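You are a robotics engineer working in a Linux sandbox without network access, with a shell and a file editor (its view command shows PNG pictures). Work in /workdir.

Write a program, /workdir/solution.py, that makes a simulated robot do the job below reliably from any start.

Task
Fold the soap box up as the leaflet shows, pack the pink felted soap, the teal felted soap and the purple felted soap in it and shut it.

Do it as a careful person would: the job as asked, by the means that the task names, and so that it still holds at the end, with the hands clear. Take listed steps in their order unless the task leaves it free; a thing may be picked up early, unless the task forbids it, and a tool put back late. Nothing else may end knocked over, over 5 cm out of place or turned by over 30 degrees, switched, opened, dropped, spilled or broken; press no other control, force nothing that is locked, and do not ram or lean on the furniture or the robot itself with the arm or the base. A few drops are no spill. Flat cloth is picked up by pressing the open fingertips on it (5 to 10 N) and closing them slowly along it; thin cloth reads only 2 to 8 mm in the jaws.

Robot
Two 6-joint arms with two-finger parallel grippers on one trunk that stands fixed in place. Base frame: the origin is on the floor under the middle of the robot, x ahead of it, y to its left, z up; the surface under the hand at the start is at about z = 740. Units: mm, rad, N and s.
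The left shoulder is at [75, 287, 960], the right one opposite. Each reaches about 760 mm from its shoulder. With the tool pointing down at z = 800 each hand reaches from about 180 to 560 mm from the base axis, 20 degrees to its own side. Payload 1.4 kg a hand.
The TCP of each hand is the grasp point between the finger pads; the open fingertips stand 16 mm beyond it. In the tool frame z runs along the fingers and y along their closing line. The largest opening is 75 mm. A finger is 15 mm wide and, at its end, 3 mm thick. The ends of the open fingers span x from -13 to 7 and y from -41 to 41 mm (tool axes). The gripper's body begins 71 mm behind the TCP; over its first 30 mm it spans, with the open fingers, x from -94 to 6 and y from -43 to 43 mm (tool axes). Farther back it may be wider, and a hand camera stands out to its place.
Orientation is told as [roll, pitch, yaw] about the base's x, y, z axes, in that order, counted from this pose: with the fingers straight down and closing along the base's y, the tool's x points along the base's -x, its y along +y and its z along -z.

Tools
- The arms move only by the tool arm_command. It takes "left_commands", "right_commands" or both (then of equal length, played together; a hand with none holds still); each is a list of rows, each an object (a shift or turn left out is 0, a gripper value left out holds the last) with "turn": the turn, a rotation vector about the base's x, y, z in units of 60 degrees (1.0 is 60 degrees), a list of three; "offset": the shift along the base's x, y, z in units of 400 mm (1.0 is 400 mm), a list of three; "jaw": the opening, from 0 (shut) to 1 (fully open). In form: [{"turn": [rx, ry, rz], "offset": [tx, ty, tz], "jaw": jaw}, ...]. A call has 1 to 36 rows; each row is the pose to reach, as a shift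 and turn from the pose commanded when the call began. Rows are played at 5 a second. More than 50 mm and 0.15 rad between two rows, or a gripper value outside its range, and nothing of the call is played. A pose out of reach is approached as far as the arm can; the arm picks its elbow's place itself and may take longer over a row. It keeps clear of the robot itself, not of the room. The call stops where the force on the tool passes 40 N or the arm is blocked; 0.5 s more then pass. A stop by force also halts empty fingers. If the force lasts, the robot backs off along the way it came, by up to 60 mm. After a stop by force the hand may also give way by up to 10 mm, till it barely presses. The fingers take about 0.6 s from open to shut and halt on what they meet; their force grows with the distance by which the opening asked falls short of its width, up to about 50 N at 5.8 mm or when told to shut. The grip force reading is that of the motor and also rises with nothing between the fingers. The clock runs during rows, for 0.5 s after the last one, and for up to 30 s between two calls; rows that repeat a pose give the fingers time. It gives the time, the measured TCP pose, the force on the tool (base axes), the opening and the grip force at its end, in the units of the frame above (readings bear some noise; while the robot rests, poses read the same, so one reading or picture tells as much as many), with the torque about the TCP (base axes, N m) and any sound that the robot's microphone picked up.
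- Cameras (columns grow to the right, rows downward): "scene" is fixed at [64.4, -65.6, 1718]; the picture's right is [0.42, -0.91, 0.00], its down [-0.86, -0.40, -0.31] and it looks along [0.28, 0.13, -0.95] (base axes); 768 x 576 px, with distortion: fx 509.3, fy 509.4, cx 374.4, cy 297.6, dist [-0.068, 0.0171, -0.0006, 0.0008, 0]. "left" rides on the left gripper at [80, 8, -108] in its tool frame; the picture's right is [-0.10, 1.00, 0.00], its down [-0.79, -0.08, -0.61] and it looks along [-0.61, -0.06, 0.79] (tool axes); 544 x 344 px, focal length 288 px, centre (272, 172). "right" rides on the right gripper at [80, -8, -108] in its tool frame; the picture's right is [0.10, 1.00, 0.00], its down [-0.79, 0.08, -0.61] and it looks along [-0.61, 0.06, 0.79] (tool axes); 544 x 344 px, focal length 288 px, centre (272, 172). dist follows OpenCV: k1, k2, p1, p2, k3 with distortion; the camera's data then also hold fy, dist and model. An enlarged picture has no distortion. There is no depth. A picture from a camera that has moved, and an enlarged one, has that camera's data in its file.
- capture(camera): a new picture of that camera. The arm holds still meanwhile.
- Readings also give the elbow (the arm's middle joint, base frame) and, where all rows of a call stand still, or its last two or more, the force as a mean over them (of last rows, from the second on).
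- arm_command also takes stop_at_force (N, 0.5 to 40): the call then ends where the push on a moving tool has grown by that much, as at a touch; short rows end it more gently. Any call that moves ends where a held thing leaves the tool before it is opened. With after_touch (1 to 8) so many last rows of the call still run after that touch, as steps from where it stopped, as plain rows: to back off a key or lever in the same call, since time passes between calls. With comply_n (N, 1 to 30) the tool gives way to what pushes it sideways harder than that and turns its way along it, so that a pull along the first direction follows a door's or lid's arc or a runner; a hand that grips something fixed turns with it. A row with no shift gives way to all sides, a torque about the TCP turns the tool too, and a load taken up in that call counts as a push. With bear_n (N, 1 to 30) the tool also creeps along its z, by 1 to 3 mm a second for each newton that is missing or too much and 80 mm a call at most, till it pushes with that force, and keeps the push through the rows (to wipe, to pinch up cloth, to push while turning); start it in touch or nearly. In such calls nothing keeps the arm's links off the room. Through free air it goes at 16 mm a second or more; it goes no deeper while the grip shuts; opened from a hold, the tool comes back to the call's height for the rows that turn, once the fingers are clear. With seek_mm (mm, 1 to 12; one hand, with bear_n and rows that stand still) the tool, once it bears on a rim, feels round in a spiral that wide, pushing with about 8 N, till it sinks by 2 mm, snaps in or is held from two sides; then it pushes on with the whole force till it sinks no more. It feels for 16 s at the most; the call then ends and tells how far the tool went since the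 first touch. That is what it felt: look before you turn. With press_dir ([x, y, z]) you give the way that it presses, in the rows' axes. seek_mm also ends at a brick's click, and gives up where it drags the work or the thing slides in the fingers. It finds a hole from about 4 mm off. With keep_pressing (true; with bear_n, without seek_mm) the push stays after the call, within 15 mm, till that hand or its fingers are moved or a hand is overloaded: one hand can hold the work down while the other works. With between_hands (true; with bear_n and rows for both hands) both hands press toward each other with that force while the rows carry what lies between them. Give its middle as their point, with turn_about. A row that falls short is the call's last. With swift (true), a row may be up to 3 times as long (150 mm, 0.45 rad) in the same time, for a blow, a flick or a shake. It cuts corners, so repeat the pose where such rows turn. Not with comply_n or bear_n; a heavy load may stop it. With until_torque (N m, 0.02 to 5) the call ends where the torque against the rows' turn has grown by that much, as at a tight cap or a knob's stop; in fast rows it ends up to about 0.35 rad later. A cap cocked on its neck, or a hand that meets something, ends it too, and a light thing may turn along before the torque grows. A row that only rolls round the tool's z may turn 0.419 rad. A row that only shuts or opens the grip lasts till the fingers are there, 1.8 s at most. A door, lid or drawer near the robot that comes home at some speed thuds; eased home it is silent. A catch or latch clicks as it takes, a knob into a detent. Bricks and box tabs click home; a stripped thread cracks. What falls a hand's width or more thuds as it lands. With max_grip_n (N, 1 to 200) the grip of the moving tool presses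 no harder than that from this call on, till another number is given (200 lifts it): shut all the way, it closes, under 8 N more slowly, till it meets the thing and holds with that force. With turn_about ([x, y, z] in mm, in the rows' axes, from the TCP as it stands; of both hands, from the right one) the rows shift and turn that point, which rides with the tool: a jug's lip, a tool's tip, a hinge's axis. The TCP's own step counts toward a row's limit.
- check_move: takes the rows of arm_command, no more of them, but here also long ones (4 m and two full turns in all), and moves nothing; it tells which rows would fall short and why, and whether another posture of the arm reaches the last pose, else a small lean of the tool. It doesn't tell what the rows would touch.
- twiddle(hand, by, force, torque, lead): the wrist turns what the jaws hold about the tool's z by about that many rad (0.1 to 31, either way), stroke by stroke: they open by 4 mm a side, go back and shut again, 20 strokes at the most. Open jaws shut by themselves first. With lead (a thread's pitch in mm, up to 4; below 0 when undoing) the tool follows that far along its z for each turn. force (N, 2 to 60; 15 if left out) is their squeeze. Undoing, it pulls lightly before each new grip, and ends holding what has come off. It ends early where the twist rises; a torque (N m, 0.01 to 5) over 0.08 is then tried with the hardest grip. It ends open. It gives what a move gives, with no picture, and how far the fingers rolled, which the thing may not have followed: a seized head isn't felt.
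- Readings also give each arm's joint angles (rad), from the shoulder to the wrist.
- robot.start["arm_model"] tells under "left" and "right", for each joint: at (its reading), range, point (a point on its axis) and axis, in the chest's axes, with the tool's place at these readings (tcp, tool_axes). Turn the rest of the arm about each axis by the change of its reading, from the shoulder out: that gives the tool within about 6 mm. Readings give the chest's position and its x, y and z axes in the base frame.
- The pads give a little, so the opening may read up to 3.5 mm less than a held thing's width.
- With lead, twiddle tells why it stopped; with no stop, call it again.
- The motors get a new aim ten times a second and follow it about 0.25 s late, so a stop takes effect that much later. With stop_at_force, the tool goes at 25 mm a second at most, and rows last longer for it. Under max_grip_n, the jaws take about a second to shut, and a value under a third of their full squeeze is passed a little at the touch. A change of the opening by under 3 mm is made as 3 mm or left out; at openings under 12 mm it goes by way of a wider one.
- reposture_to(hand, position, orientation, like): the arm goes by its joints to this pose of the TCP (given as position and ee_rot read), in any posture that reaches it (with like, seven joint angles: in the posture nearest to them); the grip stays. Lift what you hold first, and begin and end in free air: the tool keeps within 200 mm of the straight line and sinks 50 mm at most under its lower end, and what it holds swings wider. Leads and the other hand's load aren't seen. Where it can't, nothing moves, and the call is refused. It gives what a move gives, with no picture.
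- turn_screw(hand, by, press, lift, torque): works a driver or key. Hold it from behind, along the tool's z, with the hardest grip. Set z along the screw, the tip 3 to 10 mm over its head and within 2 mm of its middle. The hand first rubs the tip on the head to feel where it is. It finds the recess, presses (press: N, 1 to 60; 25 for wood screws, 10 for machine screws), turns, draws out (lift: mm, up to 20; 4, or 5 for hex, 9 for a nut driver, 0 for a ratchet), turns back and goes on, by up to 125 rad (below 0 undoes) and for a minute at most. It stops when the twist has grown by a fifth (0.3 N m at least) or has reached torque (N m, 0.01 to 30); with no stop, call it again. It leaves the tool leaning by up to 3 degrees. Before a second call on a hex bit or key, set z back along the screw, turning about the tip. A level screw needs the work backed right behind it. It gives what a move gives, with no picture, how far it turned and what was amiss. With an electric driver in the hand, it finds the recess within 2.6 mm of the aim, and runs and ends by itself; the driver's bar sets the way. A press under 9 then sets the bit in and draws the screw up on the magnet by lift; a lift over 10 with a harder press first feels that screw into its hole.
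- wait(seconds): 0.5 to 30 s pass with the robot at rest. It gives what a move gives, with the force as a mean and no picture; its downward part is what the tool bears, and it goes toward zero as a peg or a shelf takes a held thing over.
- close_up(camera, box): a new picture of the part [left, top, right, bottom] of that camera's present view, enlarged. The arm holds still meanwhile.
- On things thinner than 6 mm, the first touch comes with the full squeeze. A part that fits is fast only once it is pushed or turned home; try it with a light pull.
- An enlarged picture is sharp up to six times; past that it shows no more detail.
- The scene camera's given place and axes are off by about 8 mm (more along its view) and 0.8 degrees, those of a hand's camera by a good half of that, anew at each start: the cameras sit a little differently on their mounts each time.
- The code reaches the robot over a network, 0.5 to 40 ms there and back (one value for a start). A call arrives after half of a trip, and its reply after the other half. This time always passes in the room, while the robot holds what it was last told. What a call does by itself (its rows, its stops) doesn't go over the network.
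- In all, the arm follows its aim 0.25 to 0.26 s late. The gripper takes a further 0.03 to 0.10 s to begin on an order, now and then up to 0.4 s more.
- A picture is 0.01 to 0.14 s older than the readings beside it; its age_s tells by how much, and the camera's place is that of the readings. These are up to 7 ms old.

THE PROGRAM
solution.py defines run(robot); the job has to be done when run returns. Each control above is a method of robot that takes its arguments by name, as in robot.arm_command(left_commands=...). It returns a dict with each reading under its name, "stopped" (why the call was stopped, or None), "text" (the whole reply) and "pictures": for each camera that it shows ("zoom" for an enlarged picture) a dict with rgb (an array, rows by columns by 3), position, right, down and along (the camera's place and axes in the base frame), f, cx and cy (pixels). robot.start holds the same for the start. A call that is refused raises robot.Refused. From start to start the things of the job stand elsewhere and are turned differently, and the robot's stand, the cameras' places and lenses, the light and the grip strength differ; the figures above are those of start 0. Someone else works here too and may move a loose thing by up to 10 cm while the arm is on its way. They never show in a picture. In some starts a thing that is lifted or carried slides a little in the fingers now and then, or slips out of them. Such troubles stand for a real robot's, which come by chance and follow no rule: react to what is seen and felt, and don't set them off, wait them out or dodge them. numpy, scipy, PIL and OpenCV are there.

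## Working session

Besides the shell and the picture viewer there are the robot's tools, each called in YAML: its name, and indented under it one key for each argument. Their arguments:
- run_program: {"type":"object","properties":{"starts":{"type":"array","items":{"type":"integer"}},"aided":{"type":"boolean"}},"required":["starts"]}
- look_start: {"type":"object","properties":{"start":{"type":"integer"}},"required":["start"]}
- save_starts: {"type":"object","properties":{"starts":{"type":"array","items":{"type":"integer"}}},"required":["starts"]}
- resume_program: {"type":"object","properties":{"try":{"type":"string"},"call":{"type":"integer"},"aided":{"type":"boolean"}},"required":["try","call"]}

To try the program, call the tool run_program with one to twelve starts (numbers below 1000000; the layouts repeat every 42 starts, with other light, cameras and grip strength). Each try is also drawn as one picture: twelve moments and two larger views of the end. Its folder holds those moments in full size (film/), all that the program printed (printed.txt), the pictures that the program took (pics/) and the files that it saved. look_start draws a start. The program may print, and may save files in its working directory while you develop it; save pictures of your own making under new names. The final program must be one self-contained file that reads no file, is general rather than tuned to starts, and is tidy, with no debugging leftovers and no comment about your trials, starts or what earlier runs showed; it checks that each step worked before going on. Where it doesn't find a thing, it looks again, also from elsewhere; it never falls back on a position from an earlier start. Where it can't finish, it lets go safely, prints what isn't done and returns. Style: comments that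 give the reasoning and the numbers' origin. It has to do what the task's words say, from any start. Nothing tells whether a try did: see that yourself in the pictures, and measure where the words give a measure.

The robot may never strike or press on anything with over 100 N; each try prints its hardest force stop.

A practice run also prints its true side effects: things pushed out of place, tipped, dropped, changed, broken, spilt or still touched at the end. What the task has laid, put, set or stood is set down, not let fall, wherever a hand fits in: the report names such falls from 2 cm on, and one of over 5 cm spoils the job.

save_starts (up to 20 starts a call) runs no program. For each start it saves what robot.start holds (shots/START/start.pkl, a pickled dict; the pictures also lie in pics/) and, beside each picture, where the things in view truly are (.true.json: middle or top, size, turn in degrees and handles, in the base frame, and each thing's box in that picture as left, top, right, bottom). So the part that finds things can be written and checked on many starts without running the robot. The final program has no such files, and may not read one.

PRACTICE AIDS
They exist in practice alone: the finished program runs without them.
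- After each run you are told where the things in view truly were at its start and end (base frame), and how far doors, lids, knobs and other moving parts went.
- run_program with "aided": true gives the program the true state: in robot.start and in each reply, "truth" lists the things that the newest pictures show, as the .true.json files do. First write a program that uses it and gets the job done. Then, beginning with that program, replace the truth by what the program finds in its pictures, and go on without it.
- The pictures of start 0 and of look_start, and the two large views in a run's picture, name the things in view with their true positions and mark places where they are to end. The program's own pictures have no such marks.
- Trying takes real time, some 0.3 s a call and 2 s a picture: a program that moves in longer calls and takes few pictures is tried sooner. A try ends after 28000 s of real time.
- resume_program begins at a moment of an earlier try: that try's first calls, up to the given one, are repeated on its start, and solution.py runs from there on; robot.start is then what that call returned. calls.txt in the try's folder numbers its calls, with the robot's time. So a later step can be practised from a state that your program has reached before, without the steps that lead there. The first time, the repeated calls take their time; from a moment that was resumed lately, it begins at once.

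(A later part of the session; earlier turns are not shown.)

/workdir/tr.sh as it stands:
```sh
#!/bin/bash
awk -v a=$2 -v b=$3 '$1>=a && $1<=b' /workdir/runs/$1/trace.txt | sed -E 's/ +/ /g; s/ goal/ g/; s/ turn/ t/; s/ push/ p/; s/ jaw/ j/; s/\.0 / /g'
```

```bash
cd /workdir; ./tr.sh 109_start55 996 1032; ls runs/109_start55/pics | tail -42 | head -20 | tr '\n' ' '
```

```text
998 back_up r g 0 -89.5 30 off 0.2 1.6 2.4 t 0.4 -0 0.1 F 0 0 0 p 0 0 -0.4 j 0/0 39N |3|
999 swing_lid l g -0 129.2 106.9 off -1.4 -1.1 -0.9 t -0.2 0.3 -0.3 F 0 0 0 p 0.1 0.2 0.3 j 0/0 38N |3|
999 swing_lid r g 0 -89.5 30 off 0.2 1.6 2.4 t 0.4 -0 0.1 F 0 0 0 p 0 0 -0.4 j 0/0 39N |5|
1000 swing_lid l g -0 121.7 89.9 off -8 -12.8 1.2 t -2.8 1.6 -0.2 F -0 -2.5 -0.2 p 0.5 -0.2 0.3 j 0/0 37N |3|
1000 swing_lid r g 0 -89.5 30 off 0.5 6.8 4.8 t 1.3 -0.5 0.2 F 0 1.8 0 p 0.1 0.7 -0.1 j 0/0 39N |9|
1002 swing_lid l g 0 117.2 72.5 off -9.5 -16 1.3 t -3.8 2.2 -0.4 F 0 -3.2 -0.5 p 0.3 -0.1 0.4 j 0/0 36N |2|
1002 swing_lid r g 0 -89.5 30 off 1.5 8.3 6.5 t 1.6 -0.5 0.2 F -0 2.3 0 p -0 1.1 -0.2 j 0/0 39N |5|
1004 swing_lid l g 0 115.9 55.2 off -10.5 -20.4 9.3 t -4.9 2.1 -0.3 F -0 -4.6 -1.1 p 1.1 -1.8 -2.8 j 0/0 37N |7|
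1004 swing_lid r g 0 -89.5 30 off 2 10.5 7.2 t 2 -0.9 0.2 F 0 3.2 0 p -0.1 1.5 0.1 j 0/0 39N |3|
1006 swing_lid l g -0 113.3 51.2 off -9.8 -18.3 14 t -5.2 2.3 0.3 F 0 -5.3 -1.7 p 1.9 -4.1 -5.5 j 0/0 38N |7|
1006 swing_lid r g 0 -89.5 30 off 2.6 11 8.4 t 2.2 -1 0.2 F 0 3.7 0 p -0.1 2.1 -0.2 j 0/0 39N |2|
1008 swing_lid l g 0 109.1 53.2 off -10.1 -14.7 11.5 t -5.1 2.6 0.6 F -0 -5.1 -2.1 p 2 -4.6 -5.5 j 0/0 37N |8|
1008 swing_lid r g 0 -89.5 30 off 2.3 10.8 8.3 t 2.1 -0.9 0.1 F 0 3.6 0 p -0.1 2 -0.2 j 0/0 39N |2|
1010 swing_lid l g -0 104.8 54.9 off -9.4 -11.3 9.8 t -4 2.4 0.7 F 0 -4.9 -2.5 p 2 -4.9 -5.8 j 0/0 37N |9|
1010 swing_lid r g 0 -89.5 30 off 1.7 10.2 7 t 1.9 -0.7 0.1 F -0 3.4 0 p -0.1 1.8 0 j 0/0 39N |3|
1012 swing_lid l g 0 100.3 56.2 off -9.1 -8.2 8.9 t -3.3 2.3 0.7 F -0 -4.7 -2.9 p 2.2 -5.4 -6.3 j 0/0 36N |11|
1012 swing_lid r g 0 -89.5 30 off 1.7 10.2 7.1 t 1.9 -0.7 0.1 F -0 3.3 0 p -0.1 1.6 0 j 0/0 39N |4|
1014 swing_lid l g -0 95.7 57.2 off -7.5 -5.5 8 t -2.7 1.9 0.6 F -0 -4.4 -3.3 p 2 -5.5 -6.5 j 0/0 36N |9|
1014 swing_lid r g 0 -89.5 30 off 2 7.6 6.3 t 1.3 -0.6 0.1 F -0 3.1 0 p -0.1 2.1 -0.3 j 0/0 39N |9|
1016 swing_lid l g -0 91.1 57.8 off -6.9 -2.6 7.3 t -1.8 1.8 0.7 F 0 -4.1 -3.7 p 2.1 -5.8 -7 j 0/0 36N |10|
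1016 swing_lid r g 0 -89.5 30 off 3.1 7 6.3 t 1.4 -0.7 0 F -0 2.9 0 p -0.2 2.1 -0.4 j 0/0 39N |2|
1018 swing_lid l g -0 86.4 57.9 off -4.9 -0.3 7.6 t -1.4 1.1 0.9 F 0 -3.8 -4 p 2 -6 -7.7 j 0/0 37N |10|
1018 swing_lid r g 0 -89.5 30 off 3.2 4.6 5.3 t 0.8 -0.5 -0.1 F 0 2.7 0 p -0.2 2.4 -0.6 j 0/0 40N |1|
1020 swing_lid l g -0 81.7 57.7 off -4.3 3.3 7.8 t -0.6 0.7 1.2 F 0 -3.5 -4.3 p 2.4 -6.8 -8.7 j 0/0 37N |12|
1020 swing_lid r g 0 -89.5 30 off 3.9 3.5 4.4 t 0.6 -0.7 -0.2 F 0 2.4 0 p -0.3 2.3 -0.5 j 0/0 39N |3|
1022 swing_lid l g -0 74.9 59.2 off -2 5.7 6.6 t 0.3 0.5 1.1 F 0 -2.9 -4.2 p 2 -6.4 -8.4 j 0/0 36N |10|
1022 swing_lid r g 0 -89.5 30 off 4.9 -0.7 2.9 t 0.1 -0.4 -0.3 F -0 2 0 p -0.5 2.8 -0.9 j 0/0 39N |2|
1024 swing_lid l g -0 59.8 66.3 off 2.4 12.5 -0.5 t 1.9 -0.7 0.8 F 0 -1.9 -3.4 p 1.2 -5.7 -5.5 j 0/0 36N |10|
1024 swing_lid r g 0 -89.5 30 off 4.6 -9.2 -2.5 t -1.3 0.2 -0.7 F 0 1.3 0 p -0.6 3.5 -0.9 j 0/0 39N |3|
1026 swing_lid l g 0 43.4 70.9 off 7.9 19.4 -4.6 t 3.9 -2.1 1.1 F -0 -1.3 -2.9 p 0.5 -5.9 -4.1 j 0/0 37N |6|
1026 swing_lid r g 0 -89.5 30 off 3.1 -17.2 -6.9 t -3.3 0.8 -1 F 0 0.9 0 p -0.6 4.4 -1.2 j 0/0 39N |4|
1028 swing_lid l g 0 26.3 72.9 off 1.3 6.4 -7.8 t 3.3 -0.5 -0.3 F -0 -0.9 -2.5 p -0.3 -1.4 -0.5 j 0/0 37N |3|
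1028 swing_lid r g 0 -89.5 30 off 2.4 -15.3 -8.3 t -2.9 0.4 -0.8 F 0 0.6 0 p -0.5 3.3 -0.4 j 0/0 39N |3|
1029 draw_out r g 2.4 -118.5 58.4 off 0.3 -2 -3.3 t -0.4 0.2 -0.1 F 0 0 0 p -0.1 -0.1 0.7 j 0/0 39N |7|
1073_scene.json 1073_scene.png 1075_scene.json 1075_scene.png 1077_scene.json 1077_scene.png 1079_scene.json 1079_scene.png 1081_scene.json 1081_scene.png 1083_scene.json 1083_scene.png 1085_scene.json 1085_scene.png 1087_scene.json 1087_scene.png 1089_scene.json 1089_scene.png 1091_scene.json 1091_scene.png 
```

```bash
cd /workdir && ls && cat cfg.json && cat mode.txt && wc -l src/* && grep -n "^def \|^class " src/g_pack.py src/h_run.py src/f_fold.py
```

```text
__pycache__
a.py
b.py
bench1.py
build.py
c1.txt
c2.txt
calx.py
card.py
cfg.json
chain.py
cmp.py
core.py
core_old.py
dev.py
dev_old.py
e.py
e1.py
e10.py
e11.py
e12.py
e13.py
e14.py
e15.py
e16.py
e17.py
e18.py
e19.py
e2.py
e20.py
e21.py
e22.py
e23.py
e24.py
e25.py
e3.py
e4.py
e5.py
e6.py
e7.py
e8.py
e9.py
ed.py
ev.py
ev2.py
ev_new.txt
ev_old.txt
f1.py
f2.py
final.py
fit0.py
fit1.py
fit2.py
fr.py
g1.py
g2.py
g3.py
g4.py
gauge1.py
gauge2.py
k0.py
k1.py
k2.py
k3.py
k4.py
kin.py
last.sh
lay.py
lg.sh
lg2.sh
lib0.py
lib1.py
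logs.sh
m.py
map1.py
map2.py
map3.py
mode.txt
mont.py
o.png
o1.png
o2.png
p1.py
pic.py
pic2.py
pics
pk.py
replay.py
runs
shots
solution.py
solution_103.py
src
src_bak13
src_bak14
src_bak15
src_bak16
src_bak17
src_bak18
src_bak19
src_old
src_v1
start0
sum.sh
t.py
t1.py
t10.py
t11.py
t12.py
t13.py
t14.py
t2.py
t3.py
t4.py
t5.py
t6.py
t7.py
t8.py
t9.py
tips.py
tmp
tr.sh
util.py
v.py
v1.py
v2.py
wb1.py
wb2.py
x1.py
{"55":{"attempts":5,"resume":"102/s11","step":12,"code":"a.py"}}
open
   259 src/a_geom.py
   466 src/b_see.py
   149 src/c_find.py
   392 src/d_move.py
   201 src/e_plan.py
   700 src/f_fold.py
   412 src/g_pack.py
   153 src/h_run.py
  2732 total
src/g_pack.py:9:class Grasp:
src/g_pack.py:26:def plan_grasp(box, fixtures, spot, seat, hands=HANDS, misses=0):
src/g_pack.py:45:def grasp_for(rig, colour, spot, seat):
src/g_pack.py:49:def locate_soaps(rig):
src/g_pack.py:69:def look_at_soap(rig, hand, colour, spot):
src/g_pack.py:77:def draw_nearer(rig, colour, spot):
src/g_pack.py:101:def set_down(rig, hand, pose):
src/g_pack.py:113:def move_soap(rig, colour, spot, seat):
src/g_pack.py:155:def next_place(rig, colour, spots, seat):
src/g_pack.py:183:def pack(rig):
src/g_pack.py:218:def lever(hinge, box, angle, force=0, bent=0):
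src/g_pack.py:232:def behind(hinge, box, outside, up, press=0):
src/g_pack.py:237:def on_lid(hinge, box, rise, back, roll, opening, force=(0, 0)):
src/g_pack.py:243:def tucking(hinge, box, rise, force=3):
src/g_pack.py:248:def plan_lever(box, fixtures, bent=0):
src/g_pack.py:256:def plan_tuck(box, fixtures, back):
src/g_pack.py:265:def room_to_finish(box, fixtures):
src/g_pack.py:274:def back_up(rig):
src/g_pack.py:286:def swing_lid(rig, hinge, bent):
src/g_pack.py:316:def check_lid(rig):
src/g_pack.py:326:def tuck_flap(rig, hinge, back):
src/g_pack.py:358:def press_home(rig, hinge, box):
src/g_pack.py:368:def lid_offset(rig):
src/g_pack.py:385:def shut(rig):
src/h_run.py:8:def locate_box(rig):
src/h_run.py:32:def calibrate(rig, hand):
src/h_run.py:67:def find_fixtures(rig, view, margin=0):
src/h_run.py:75:def survey(rig):
src/h_run.py:100:def back_off(rig):
src/h_run.py:115:def persist(rig, step, *arguments):
src/h_run.py:143:def run(robot):
src/f_fold.py:5:def hover(rig, hand, pose, mm=20):
src/f_fold.py:15:def look_again(rig, hand, place, unsure):
src/f_fold.py:23:def draw_out(rig, hand, opening=None, back=30, up=25):
src/f_fold.py:33:def hold_down(rig, hand, way, press=18):
src/f_fold.py:44:def pinch(rig, hand):
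src/f_fold.py:50:def clamp(rig, hand, way):
src/f_fold.py:58:def between(low, high):
src/f_fold.py:64:def overhang(box):
src/f_fold.py:76:def part_way(a, b, f):
src/f_fold.py:80:def drag(rig, target, side):
src/f_fold.py:99:def slide(rig, target):
src/f_fold.py:116:def best_place(rig, margin, top, yaws):
src/f_fold.py:138:def make_room(rig, margin):
src/f_fold.py:170:def prise(rig, hand, hinge):
src/f_fold.py:202:def stand_up(rig, hand, hinge):
src/f_fold.py:215:def bend(rig, hand, hinge, height, roll):
src/f_fold.py:225:def overbend(rig, hand, hinge):
src/f_fold.py:230:def flattening(hinge, box, goal):
src/f_fold.py:246:def flatten(rig, hand, hinge, goal):
src/f_fold.py:268:def plan_stroke(box, fixtures, name, stroke, plain=False, futile=Counter()):
src/f_fold.py:289:def work_panel(rig, name, stroke, *arguments):
src/f_fold.py:307:def prise_up(rig, name, angle):
src/f_fold.py:317:def fold_upright(rig, name):
src/f_fold.py:332:def fold_sides(rig):
src/f_fold.py:346:class Sweep(Press):
src/f_fold.py:369:def plan_ear(box, fixtures, name):
src/f_fold.py:386:def fold_ear(rig, name):
src/f_fold.py:434:def carry_front(hinge, box, depth, count=20):
src/f_fold.py:440:def on_front(hinge, box, height, roll, opening, force=(0, 0), outside=1.4):
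src/f_fold.py:445:class Ridge(Press):
src/f_fold.py:461:def plan_front(box, fixtures):
src/f_fold.py:471:def raise_front(rig, hinge):
src/f_fold.py:480:def roll_front(rig, hinge):
src/f_fold.py:529:def lock_front(rig, ridge):
src/f_fold.py:576:def fold_front(rig):
src/f_fold.py:614:def by_flap(hinge, box, depth, back, lid, roll, force=0):
src/f_fold.py:620:def lid_arc(hinge, box, depth, end, force, count):
src/f_fold.py:626:def plan_lift(box, fixtures, ends, bent, floor=CARD):
src/f_fold.py:637:def plan_back(box, fixtures):
src/f_fold.py:641:def fold_back(rig):
src/f_fold.py:664:def plan_flap(box, fixtures, floor=CARD):
src/f_fold.py:669:def lid_height(box):
src/f_fold.py:673:def fold_flap(rig, floor=CARD):
```

```bash
cd /workdir && sed -n 205,412p src/g_pack.py
```

```text
            rig.seated[colour] = seat
    raise Mishap("the soaps will not go in")


# ---------------------------------------------------------------- shutting

MODE = 0  #D
SHUT = {"back": 88, "lid": 93, "flap": 87}
# A lid that is let go springs back to anywhere between the table and upright.
LID_ASTRAY = {BACK: [(back, lid) for back in between(0, 90) for lid in (back / 8, back / 2, back)]
              + [(90, lid) for lid in between(12, 60)], ("flap",): between(15, 90)}


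def lever(hinge, box, angle, force=0, bent=0):
    """The shut fingers are behind the lid, which has swung by this angle; first the back wall turns, then the lid.

    A lid that an earlier try has left `bent` would give way first and run its wings into the ears,
    so it is pushed just above its crease. The force is told for the full lever of 180 mm.
    """
    back = np.clip(angle - bent, 0, 90)
    reach = np.interp(angle, bent + vec(20, 50, 90, 160 - bent), [140, 12, 12, 65]) if bent else np.interp(angle, [125, 160], [140, 65])
    place = vec(0, CARD / 2) + WALL * heading(back) + reach * heading(angle) + 2.5 * heading(angle - 90)
    roll, lean = (np.interp(angle, [30, 90, 160], keys) for keys in ([-58, -40, -45], [-42, -28, -15]))
    push = heading(angle + 90) * force * 180 / (reach + WALL * cos(angle - back))
    return hinge.tip(box, place, roll, 0, 0, push, lean + hinge.lean)


def behind(hinge, box, outside, up, press=0):
    """The shut fingers stand on the table this far behind the back wall, as a stop for the box."""
    return hinge.tip(box, (-outside, up), -18, 0, 0, (0, -press), hinge.lean - 10)


def on_lid(hinge, box, rise, back, roll, opening, force=(0, 0)):
    """One fingertip is on the lid, `back` mm behind the flap; the lid rises to the front by this angle."""
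    place = vec(2 * HALF, WALL + CARD / 2) + (LID - back) * heading(rise) + CARD / 2 * heading(rise + 90)
    return hinge.tip(box, place, roll, opening, -1, force)


def tucking(hinge, box, rise, force=3):
    """The other finger meets the flap 18 mm below its crease and bends it in, so that its edge clears the front wall."""
    return on_lid(hinge, box, rise, 52, rise - 25, 50, -force * heading(rise))


def plan_lever(box, fixtures, bent=0):
    def poses(hinge):
        arc = [lever(hinge, box, min(a + bent, 160), 1.2, bent) for a in (8, 30, 60, 90, 125, 160)]
        return [arc[0].pushing().withdrawn(30), *arc, behind(hinge, box, 6, 1.5, 12)]

    return choose(hinges("back", ["left"], leans=(0, 10, -10, 20, -20, 32)), poses, fixtures, 0)


def plan_tuck(box, fixtures, back):
    def poses(hinge):
        return [on_lid(hinge, box, 20, 36, 0, 75).shifted(EZ * 50), tucking(hinge, box, 19), tucking(hinge, box, 9),
                on_lid(hinge, box, 0, 48, -1, 75, (0, -6))]

    other = [arm_spheres("left", pose.joints("left"), 0) for pose in (lever(back, box, 160), behind(back, box, 6, 1.5))]
    return choose(hinges("front", ["right"]), poses, np.vstack([fixtures, *other]), 70)


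def room_to_finish(box, fixtures):
    """The margin of a place for all that remains once the wings are up."""
    margin, _, back, _ = plan_lever(box, fixtures)
    if margin < -20:
        return margin
    return min(margin, plan_tuck(box, fixtures, back).margin, plan_flap(box, fixtures).margin,
               *(plan_grasp(box, fixtures, None, seat, ["right"]).margin - 4 for seat in SEATS[1:]))


def back_up(rig):
    """The right hand's shut fingers stand against the front wall, and answer a push that would slide the box."""
    def poses(hinge):
        return [hinge.tip(rig.box, place, -30) for place in ((-30, 75), (-18, 30), (-3, 30))]

    plan = choose(hinges("front", ["right"]), poses, np.vstack([rig.fixtures, card_spheres(rig.box)]), 0)
    over, *way = poses(feasible(plan, "holding the box").site)
    rig.travel("right", over, jaw=0)
    rig.move("right", *way, speed=8)
    rig.holding["right"] = rig.goal["right"]


def swing_lid(rig, hinge, bent):
    """Pushes the lid over until it is 20 degrees short of shut; the wings go inside the walls on the way."""
    box = rig.box
    R, t = box.placed()["lid"]
    start = max(a for a in range(1, 150) if a == 1 or (t - lever(hinge, box, a, 0, bent).x) @ R[:, 2] > 22)
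    first = lever(hinge, box, start, 0, bent)
    rig.travel("left", first.withdrawn(30), jaw=0)
    if rig.opening("left") > 1.2:
        raise Mishap("the fingers have caught the card")
    if bent:
        back_up(rig)
    rig.unsure = dict(LID_ASTRAY)
    arc = [lever(hinge, box, a, 1.2, bent) for a in np.linspace(start, 160, int((160 - start) / 5) + 2)[1:]]
    rig.move("left", first)
    # A finger that has not got under the lid shoves the box instead: after 45 degrees that shows.
    if start < 45:
        rig.move("left", *arc[:9], speed=15)
        if np.linalg.norm(rig.belief.shifted_to_fit([rig.overview()], ~MOVES_WITH["back"], 60, 6).box.xy - box.xy) > 18:
            raise Mishap("the lid does not come up")
        del arc[:9]
    rig.flattened.add("lid")
    if bent and MODE:  #D
        for pose in arc[:-1]: rig.move("left", pose, speed=15); truth(rig, 'swing', 'scene')  #D
        del arc[:-1]  #D
    rig.move("left", *arc, speed=8 if bent else 15)
    rig.belief.angles |= {"back": 90, "lid": 70}
    if bent:
        draw_out(rig, "right", up=10)


def check_lid(rig):
    rig.unsure = {("lid",): between(30, 80)}
    try:
        rig.observe("right")
    finally:
        rig.unsure = dict(LID_ASTRAY)
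    if rig.box.angles["lid"] < 58:
        raise Mishap("the wings have caught on the walls")


def tuck_flap(rig, hinge, back):
    """The right hand takes the lid over and leads the flap in; the left one keeps the box from sliding."""
    box = rig.box
    rig.move("right", on_lid(hinge, box, 19, 36, 0, 75))
    rig.settle("right", 1.5)
    here = rig.pose("left")
    rig.move("left", here, here.shifted(box.R @ [0, 10, 20]), behind(back, box, 20, 75), behind(back, box, 14, 10), speed=15)
    rig.settle("left")
    rig.move("left", *(behind(back, box, 6, 1.5, press) for press in (0, 4, 12)), speed=4)
    truth(rig, f'stop {hinge.felt(rig, "right")} {hinge.felt(rig, "right", 1)}', 'right')  #D
    keep(rig, 'stop')  #D
    for force in (3, 4, 5):
        rig.move("right", tucking(hinge, box, 19, force), jaw=50, speed=4)
        # The box slides until it meets the stop, and that takes the push away: the hand follows it.
        slid = (rig.pose("right", rig.goal["right"].at).x - rig.goal["right"].x) @ box.R @ EY
        box = Box(box.world([0, np.clip(slid - 2, 0, 14), 0])[:2], box.yaw, box.angles)
        rig.move("right", tucking(hinge, box, 19, force), speed=4)
        truth(rig, f'in {slid:.0f} {hinge.felt(rig, "right")} {hinge.felt(rig, "right", 1)}', 'right')  #D
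        rig.move("right", *(tucking(hinge, box, rise, force) for rise in (16, 13, 10, 8)), speed=4)
        truth(rig, f'down {hinge.felt(rig, "right")} {hinge.felt(rig, "right", 1)}', 'right')  #D
        # A flap that stands on the front wall holds the finger up at 80 mm. Let go above 70, it springs out over the wall.
        if (high := hinge.felt(rig, "right")[1]) < 77:
            rise = 8 - np.clip((high - 65) / 2, 0, 4)
            rig.move("right", tucking(hinge, box, rise, force), tucking(hinge, box, rise, 0), speed=4)
            truth(rig, f'lower {hinge.felt(rig, "right")} {hinge.felt(rig, "right", 1)}', 'right')  #D
            rig.move("right", on_lid(hinge, box, rise - 1, 48, -2, 75), jaw=75, speed=3)
            if press_home(rig, hinge, box):
                return draw_out(rig, "left", back=40)
            rig.move("right", on_lid(hinge, box, 19, 36, 0, 75), speed=4)
    raise Mishap("the flap does not go in")


def press_home(rig, hinge, box):
    """Returns whether the lid has gone down, to 45 mm. A flap that is outside the wall holds it up at 57."""
    rig.move("right", *(on_lid(hinge, box, 0, 48, -1, 75, (0, -press)) for press in (2, 6)), speed=4)
    truth(rig, f'home {hinge.felt(rig, "right")} {hinge.felt(rig, "right", 1)}', 'right')  #D
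    rig.wait(3)
    down, rest = hinge.felt(rig, "right")[1] < 52, on_lid(hinge, box, 0, 48, -1, 75)
    rig.move("right", rest, rest.shifted(EZ * 35), speed=2)
    return down


def lid_offset(rig):
    """How far from its place (mm) the white print on the lid's front is seen; None if it is not seen.

    Open or shut, the box has the same outline. A lid that is 8 degrees short shows its print 7 mm aside.
    """
    rig.park()
    view, trial = rig.overview(), rig.belief.copy()
    trial.angles |= SHUT
    box = trial.followed([view], {}).box
    field = Map(view, box.xy, (120, 120), 1, TABLE + 41).search(
        "paper", [box.yaw], lambda yaw: [rectangle((-79, -20), (79, 20), yaw)], 6)
    log('print', field.quality * 100, box.local([*field.xy, 0])[:2])  #D
    if field.quality > 0.3 and (offset := np.linalg.norm(field.xy - box.world([-2.5, -55, 0])[:2])) < 16:
        rig.belief.put(box)
        return offset


def shut(rig):
    for tries_left in (4, 3, 2, 1, 0):
        offset = lid_offset(rig)
        if offset is not None and offset < 7:
            return
        if not tries_left:
            raise Mishap("the lid does not stay shut")
        if offset is None and rig.box.angles["back"] + rig.box.angles["lid"] > 140:
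            rig.belief.angles |= dict.fromkeys(BACK + ("flap",), 50)
            rig.unsure = dict(LID_ASTRAY)
            rig.observe()
        if lid_height(rig.box) < 18:
            fold_flap(rig, SOAP_SIZE[2] + 2)
        if rig.box.angles["back"] < 45:
            make_room(rig, room_to_finish)
        bent = np.clip(rig.box.angles["lid"], 15, 55) * ("lid" in rig.flattened)
        back = feasible(plan_lever(rig.box, rig.fixtures, bent), "the lid").site
        hinge = feasible(plan_tuck(rig.box, rig.fixtures, back), "the flap").site
        if offset is None:
            swing_lid(rig, back, bent)
        rig.travel("right", on_lid(hinge, rig.box, 20, 36, 0, 75).shifted(EZ * 50), jaw=75)
        if offset is None:
            check_lid(rig)
            tuck_flap(rig, hinge, back)
        else:
            rig.move("right", on_lid(hinge, rig.box, 15, 48, -1, 75))
            press_home(rig, hinge, rig.box)
        rig.belief.angles |= SHUT
```

```bash
cd /workdir && cat src/h_run.py && cat a.py && cat dev.py | head -120
```

```text
# ---------------------------------------------------------------- the job

ATTEMPTS = 10


def locate_box(rig):
    """Looks for the box where it was, then on all the bench, in each of the shapes that it may have by now."""
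    def fit(box):
        rig.belief.put(box)
        views = [rig.overview()]
        box = rig.belief.followed(views, rig.unsure, 25).box
        found, total = agreement(box, views)
        return (found - 10) / (total + 1), box

    rig.park()
    last = rig.box
    fits = [(0.5, last), fit(last)]
    if fits[1][0] < 0.75:
        view = rig.look("scene")
        shapes = [last] + [last.changed(dict(zip(names, np.atleast_1d(state))))
                           for names, states in rig.unsure.items() for state in states[::len(states) // 12 + 1]]
        for shape in shapes:
            spot = find_box(view, shape, 45)
            fits.append(fit(Box(spot.xy, spot.yaw, shape.angles)))
            log('find_box', *spot, fits[-1][0] * 100)  #D
    rig.belief.put(max(fits, key=lambda pair: pair[0])[1])
    rig.observe(mm=25)


def calibrate(rig, hand):
    """Three looks at the blank, each with another roll of the wrist, tell the errors of an arm and its camera."""
    poses, views = viewpoints(rig, hand, rig.box.world([0, 0, 0])), []
    if len(poses) < 10:
        poses = viewpoints(rig, hand, rig.box.world([-80, -80 * SIDE[hand], 0]))
    for share in (0.03, 0.5, 0.97):
        rig.travel(hand, poses[int(share * len(poses))], jaw=75)
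        views.append(rig.look(hand))
    rig.gains[hand], tips = white_balance(views), finger_tips(views)
    if tips is not None:
        rig.belief.learn_mount(views[0], tips)
    for view in views:
        view.balance(rig.gains[hand])
        view.correct(rig.belief.state)
        view.cover(view.arms)
    poor = 0
    for view in views:
        belief, match = rig.belief.calibrated(view)
        log(' calibrate', hand, match * 100, np.degrees(belief.arm_errors(hand)[:6]), belief.arm_errors(hand)[6:9], rig.box.xy, tips is None)  #D
        poor += match < 0.65
        if match > 0.55:
            rig.believe(belief)
            view.correct(belief.state)
            rig.bare |= bare_bench(view)
    if poor > 1:
        raise Mishap("the blank is not where it was")
    # The robot's head and arms may hide the near part of the bench from the scene camera.
    for y in (150, 400) if hand == "left" else (-50,):
        poses = viewpoints(rig, hand, vec(BENCH["edge"] + 110, y, TABLE))
        for pose in poses[len(poses) // 4::len(poses) // 2 + 1]:
            rig.travel(hand, pose)
            rig.bare |= bare_bench(rig.look(hand))
    rig.park(hand)


def find_fixtures(rig, view, margin=0):
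    rig.bare |= bare_bench(view)
    leaflet, BENCH["edge"] = find_leaflet(view), bench_edge(view, bare_bench(view))
    log(' edge', BENCH["edge"], *leaflet)  #D
    if leaflet.quality > 0.6:
        rig.fixtures = leaflet_spheres(leaflet) + [0, 0, 0, margin]


def survey(rig):
    """Finds the blank and the leaflet, and calibrates the arms."""
    rig.believe(Belief())
    rig.park()
    view = rig.look("scene")
    rig.gains["scene"] = white_balance([view])
    view.balance(rig.gains["scene"])
    blank = find_box(view, rig.box)
    if blank.quality < 0.5:
        raise Mishap("the blank is not to be seen")
    rig.belief.put(Box(blank.xy, blank.yaw))
    # An arm that is not yet calibrated may be 25 mm off.
    find_fixtures(rig, view, 15)
    rig.observe(mm=30, deg=6)
    for hand in HANDS:
        calibrate(rig, hand)
    found, total = agreement(rig.box, [rig.overview()])
    if found < 0.55 * total:
        raise Mishap("the blank has been moved")
    view = rig.look("scene")
    find_fixtures(rig, view)
    bench = bench_map(view)
    rig.bare |= bench.drawn(bench.outlines(rig.box), bench.corner, rig.bare.shape) > 0


def back_off(rig):
    """Lets go of the card and takes both hands out of the way, as far as that can be done."""
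    hands = sorted(HANDS, key=lambda hand: hand in rig.holding)
    rig.holding.clear()
    for hand in hands:
        if rig.pose(hand).x[2] < TABLE + 230:
            with contextlib.suppress(Mishap, rig.robot.Refused):
                rig.move(hand, rig.pose(hand))
                # A fold springs open between the fingers, and would ride along in jaws that are less than 60 mm apart.
                draw_out(rig, hand, np.clip(rig.opening(hand) + 16, 60 * (rig.opening(hand) > 1), 75), 45, 20)
    for hand in HANDS * 2:
        with contextlib.suppress(Mishap, rig.robot.Refused):
            rig.park(hand)


def persist(rig, step, *arguments):
    """Does a step; after a mishap it backs off, finds the box again and goes on from what it sees."""
    for rig.attempt in range(ATTEMPTS):
        try:
            if rig.attempt and step is not survey:
                locate_box(rig)
            return step(rig, *arguments)
        except Exception as mishap:
            # A refused call or a fit that breaks down on a poor picture is met in the same way.
            reason = mishap
            if not isinstance(mishap, (Mishap, rig.robot.Refused)): log('CRASH', traceback.format_exc()[-900:])  #D
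            rig.mishaps += 1
            log('MISHAP', rig.robot.n, str(mishap)[:200])  #D
            back_off(rig)
    raise GiveUp(reason)


STEPS = [("finding the blank", survey),
         ("the side walls", fold_sides),
         *((f"the {side} {end} ear", fold_ear, f"{side} {end} ear") for end in ("front", "back") for side in ("far", "near")),
         ("the front wall", fold_front),
         ("the back wall", fold_back),
         *((f"the {side} wing", fold_upright, side + " wing") for side in ("near", "far")),
         ("the flap", fold_flap),
         ("packing the soaps", pack),
         ("shutting the lid", shut)]


def run(robot):
    return dev_run(robot, globals())  #D
    rig = Rig(robot)
    for done, (_, *step) in enumerate(STEPS):
        try:
            persist(rig, *step)
        except GiveUp as reason:
            print(f"Stopped because {reason}. Not done: {', '.join(name for name, *_ in STEPS[done:])}.")
            return
    back_off(rig)
    print("The box is folded, packed and shut.")
import re as _re
G=shut.__globals__
mode=open('/workdir/mode.txt').read().strip()
src=_re.search(r'^def tuck_flap.*?\n\n\n',open('/workdir/core.py').read(),_re.S|_re.M).group(0)
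if mode=='retry':
    exec(src.replace('rise = 8 - np.clip','rise = 15 if force == 3 else 8 - np.clip'),G)
if mode=='open':
    G['_real']=G['tuck_flap']
    exec(src.replace('rise = 8 - np.clip','rise = 15 if force == 3 else 8 - np.clip').replace('if press_home(rig, hinge, box):','if press_home(rig, hinge, box) or globals().update(tuck_flap=_real) or True:'),G)
G['MODE']=1
import pickle,time,sys,traceback
import numpy as np,cv2
np.set_printoptions(precision=1,suppress=True,linewidth=200)
from card import NAMES as _N
TN={'soap box '+v:k.replace('F',' front ear').replace('B',' back ear').replace('W',' wing') for k,v in _N.items()}
class D: out=None;last={};n=0;t0=time.process_time()
def log(*a):
    if D.out is None: D.out=open('log.txt','w')
    print(*[round(float(x),1) if isinstance(x,(float,np.floating)) else x for x in a],file=D.out,flush=True)
class Spy:
    """logs odd texts, counts calls, keeps truth"""
    def __init__(s,r,n=0): s._r=r;s.n=n;s.start=r.start;s.T={};s.Refused=r.Refused;s.note(r.start)
    def note(s,d):
        s.new={t['name']:t for t in d.get('truth',[])};s.T.update(s.new)
    def __getattr__(s,k):
        def f(**kw):
            d=getattr(s._r,k)(**kw);s.n+=1
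            if k in('capture','close_up'): s.note(d)
            else:
                x=[l[:200].replace('; the commanded pose is now the measured one','') for l in d['text'].split('\n') if not l.startswith(('left_','right_','chest','t:','stops so far','left joints allow','right joints allow'))]
                if x and k=='arm_command': log('  TEXT',s.n,x)
            return d
        return f
short=lambda k:''.join(w[0] for w in k.split()).upper() if ' ' in k else k
def true_angles(rig): return {TN[k]:t['now'] for k,t in rig.robot.T.items() if k in TN}
def truth(rig,tag='',cam=None):
    if cam and rig.robot.T: rig.robot.capture(camera=cam)
    b=rig.robot.T.get('soap box');a=true_angles(rig);ch={k:v for k,v in a.items() if abs(v-D.last.get(k,0))>1.5};D.last.update(ch)
    log(rig.robot.n,tag,'(%d %d %d%s)'%(*b['centre'][:2],b['yaw'],' tilt %d'%b['tilt'] if b.get('tilt') else '') if b else '',' '.join(f'{short(k)}={v:.0f}' for k,v in ch.items()))
def pack_view(v):
    d={k:x for k,x in v.__dict__.items() if k not in('tan','light','raw')};d['rgb']=cv2.imencode('.png',np.clip(v.rgb,0,255).astype(np.uint8))[1];d['covered']=cv2.imencode('.png',v.covered)[1];return d
def unpack(d,View):
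    v=View.__new__(View);v.__dict__.update(d);s=v.rgb=cv2.imdecode(d['rgb'],1).astype(np.float32);v.covered=cv2.imdecode(d['covered'],0)
    v.tan=s[...,0]-s[...,1];v.light=s[...,0]+s[...,1]+8;return v
def seen(rig,views,new,ratio):
    b=new.box;T=true_angles(rig);U=[n for c in rig.unsure for n in c]
    pickle.dump(([pack_view(v) for v in views],rig.belief.__dict__,dict(rig.unsure),T,rig.robot.T.get('soap box')),open(f'v{rig.robot.n:04d}.pkl','wb'))
    odd=' '.join('!%s=%.0f'%(short(k),b.angles[k]) for k in T if abs(T[k]-b.angles[k])>6 and k not in U)
    truth(rig,'  seen %.0f %.0f %.0f %s %s %.2f |'%(*b.xy,b.yaw,' '.join('%s=%.0f'%(short(k),b.angles[k]) for k in U),odd,ratio))
class Box_: pass
def keep(rig,name):
    d={k:v for k,v in rig.__dict__.items() if k!='robot'};d['edge']=type(rig).view.__globals__['BENCH']['edge'];d['reading']={k:v for k,v in rig.reading.items() if k!='pictures'}
    class P(pickle.Pickler):
        def persistent_id(s,o): return o.__name__ if isinstance(o,type) and o.__module__==type(rig).__module__ else None
    P(open(name+'.pkl','wb')).dump((d,rig.robot.n));log('KEEP',name,'call',rig.robot.n,'cpu %d'%(time.process_time()-D.t0))
def restore(robot,path,G):
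    class U(pickle.Unpickler):
        def persistent_load(s,k): return G[k]
    d,n=U(open('/workdir/runs/'+path+'.pkl','rb')).load();rig=G['Rig'].__new__(G['Rig']);rig.__dict__.update(d);rig.robot=Spy(robot,n)
    for h in rig.sent:
        if isinstance(rig.sent[h],tuple): rig.sent[h]=rig.asked[h]+rig.lead[h]
    B=rig.belief
    if len(B.state)==33:
        i=np.r_[0:9,15:27,33:45];s=np.zeros(45);s[i]=B.state;c=np.diag(np.r_[[1]*3,np.tile([1]*6+[9]*3+[1e-5]*3+[1]*6,2),[1]*6]*1.);c[np.ix_(i,i)]=B.cov;B.state,B.cov=s,c
        for h in rig.parks: rig.parks[h]=rig.parks[h]-B.arm_errors(h)[:6]
    rig.believe(B);G['BENCH']['edge']=rig.edge
    if not hasattr(rig,'flattened'): rig.flattened=set()
    if not hasattr(rig,'futile'): rig.futile=G['Counter']()
    if not hasattr(rig,'mishaps'): rig.mishaps=0
    rig.attempt=0
    if not hasattr(rig,'clicked'): rig.clicked='click' in rig.heard
    if not hasattr(rig,'bare'): rig.bare=np.zeros((191,321),bool)
    return rig
def offline(path,G):
    D.out=sys.stdout;return restore(type('R',(),{'start':{},'Refused':0}),path,G)
def overlay(G,box,view,name,s=2):
    im=cv2.resize(np.clip(view.rgb,0,255).astype(np.uint8),None,fx=s,fy=s,interpolation=cv2.INTER_CUBIC)
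    _,_,px,_,backed=G['visible_edges'](box,view)
    for p,b in zip(px,backed): cv2.circle(im,tuple(int(round(x)) for x in (p+.5)*s-.5),1,(0,80,255) if b else (255,0,0),-1)
    cv2.imwrite(name,im[...,::-1])
def dev_run(robot,G):
    import json,os
    cfg=json.load(open('/workdir/cfg.json'));cfg=cfg.get(os.getcwd().split('start')[-1],cfg);first=0;G['ATTEMPTS']=cfg.get('attempts',2)
    if 'resume' in cfg:
        a,b=cfg['resume'].split('/');rig=restore(robot,(a if '_' in a else a+'_'+os.getcwd().split('_')[-1])+'/'+b,G);first=cfg['step']
        if 'code' in cfg: exec(open('/workdir/'+cfg['code']).read(),G|{'rig':rig})
    else: rig=G['Rig'](Spy(robot))
    for k,(name,*step) in enumerate(G['STEPS']):
        if k<first or k>cfg.get('last',99): continue
        log('STEP',k,name)
        try: G['persist'](rig,*step)
        except G['GiveUp'] as e: log('GIVEUP',e);return
        except Exception: log('CRASH',traceback.format_exc()[-900:]);return
        keep(rig,'s%d'%k)
    if 'after' in cfg: exec(open('/workdir/'+cfg['after']).read(),G|{'rig':rig})
    if 'last' not in cfg: G['back_off'](rig);rig.wait(5);truth(rig,'END','scene');log('DONE t',rig.reading['t'])

def trace(rig,hands):
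    from scipy.spatial.transform import Rotation
    if not hasattr(D,'tr'): D.tr=open('trace.txt','w')
    who=[f.name for f in traceback.extract_stack() if f.name not in('trace','together','follow','move','grip')][-1]
    f=lambda x:' '.join('%5.1f'%k for k in x);b=rig.box
    for h in hands:
        g=rig.goal[h];p=rig.pose(h,g.at)
        print('%d %-10s %s goal %s off %s turn %s F %s push %s jaw %.0f/%.1f %.0fN |%.0f|'%(rig.robot.n,who[:10],h[0],f(b.local(g.x)),f((p.x-g.x)@b.R),f(np.degrees(Rotation.from_matrix(p.R@g.R.T).as_rotvec())@b.R),f(g.force@b.R),f(rig.push(h,g.at)@b.R),rig.jaw[h],rig.opening(h),rig.reading[h+'_gripper_force'],np.linalg.norm(rig.reading[h+'_contact_force'])),file=D.tr,flush=True)

def brief(s):
    if isinstance(s,tuple): return [brief(x) for x in s]
    if not hasattr(s,'__dict__'): return s
    s=getattr(s,'hinge',s)
    return {k: (round(float(v)) if np.isscalar(v) else v) for k, v in vars(s).items() if (np.isscalar(v) and not isinstance(v, str)) or k=='rolls'}
```

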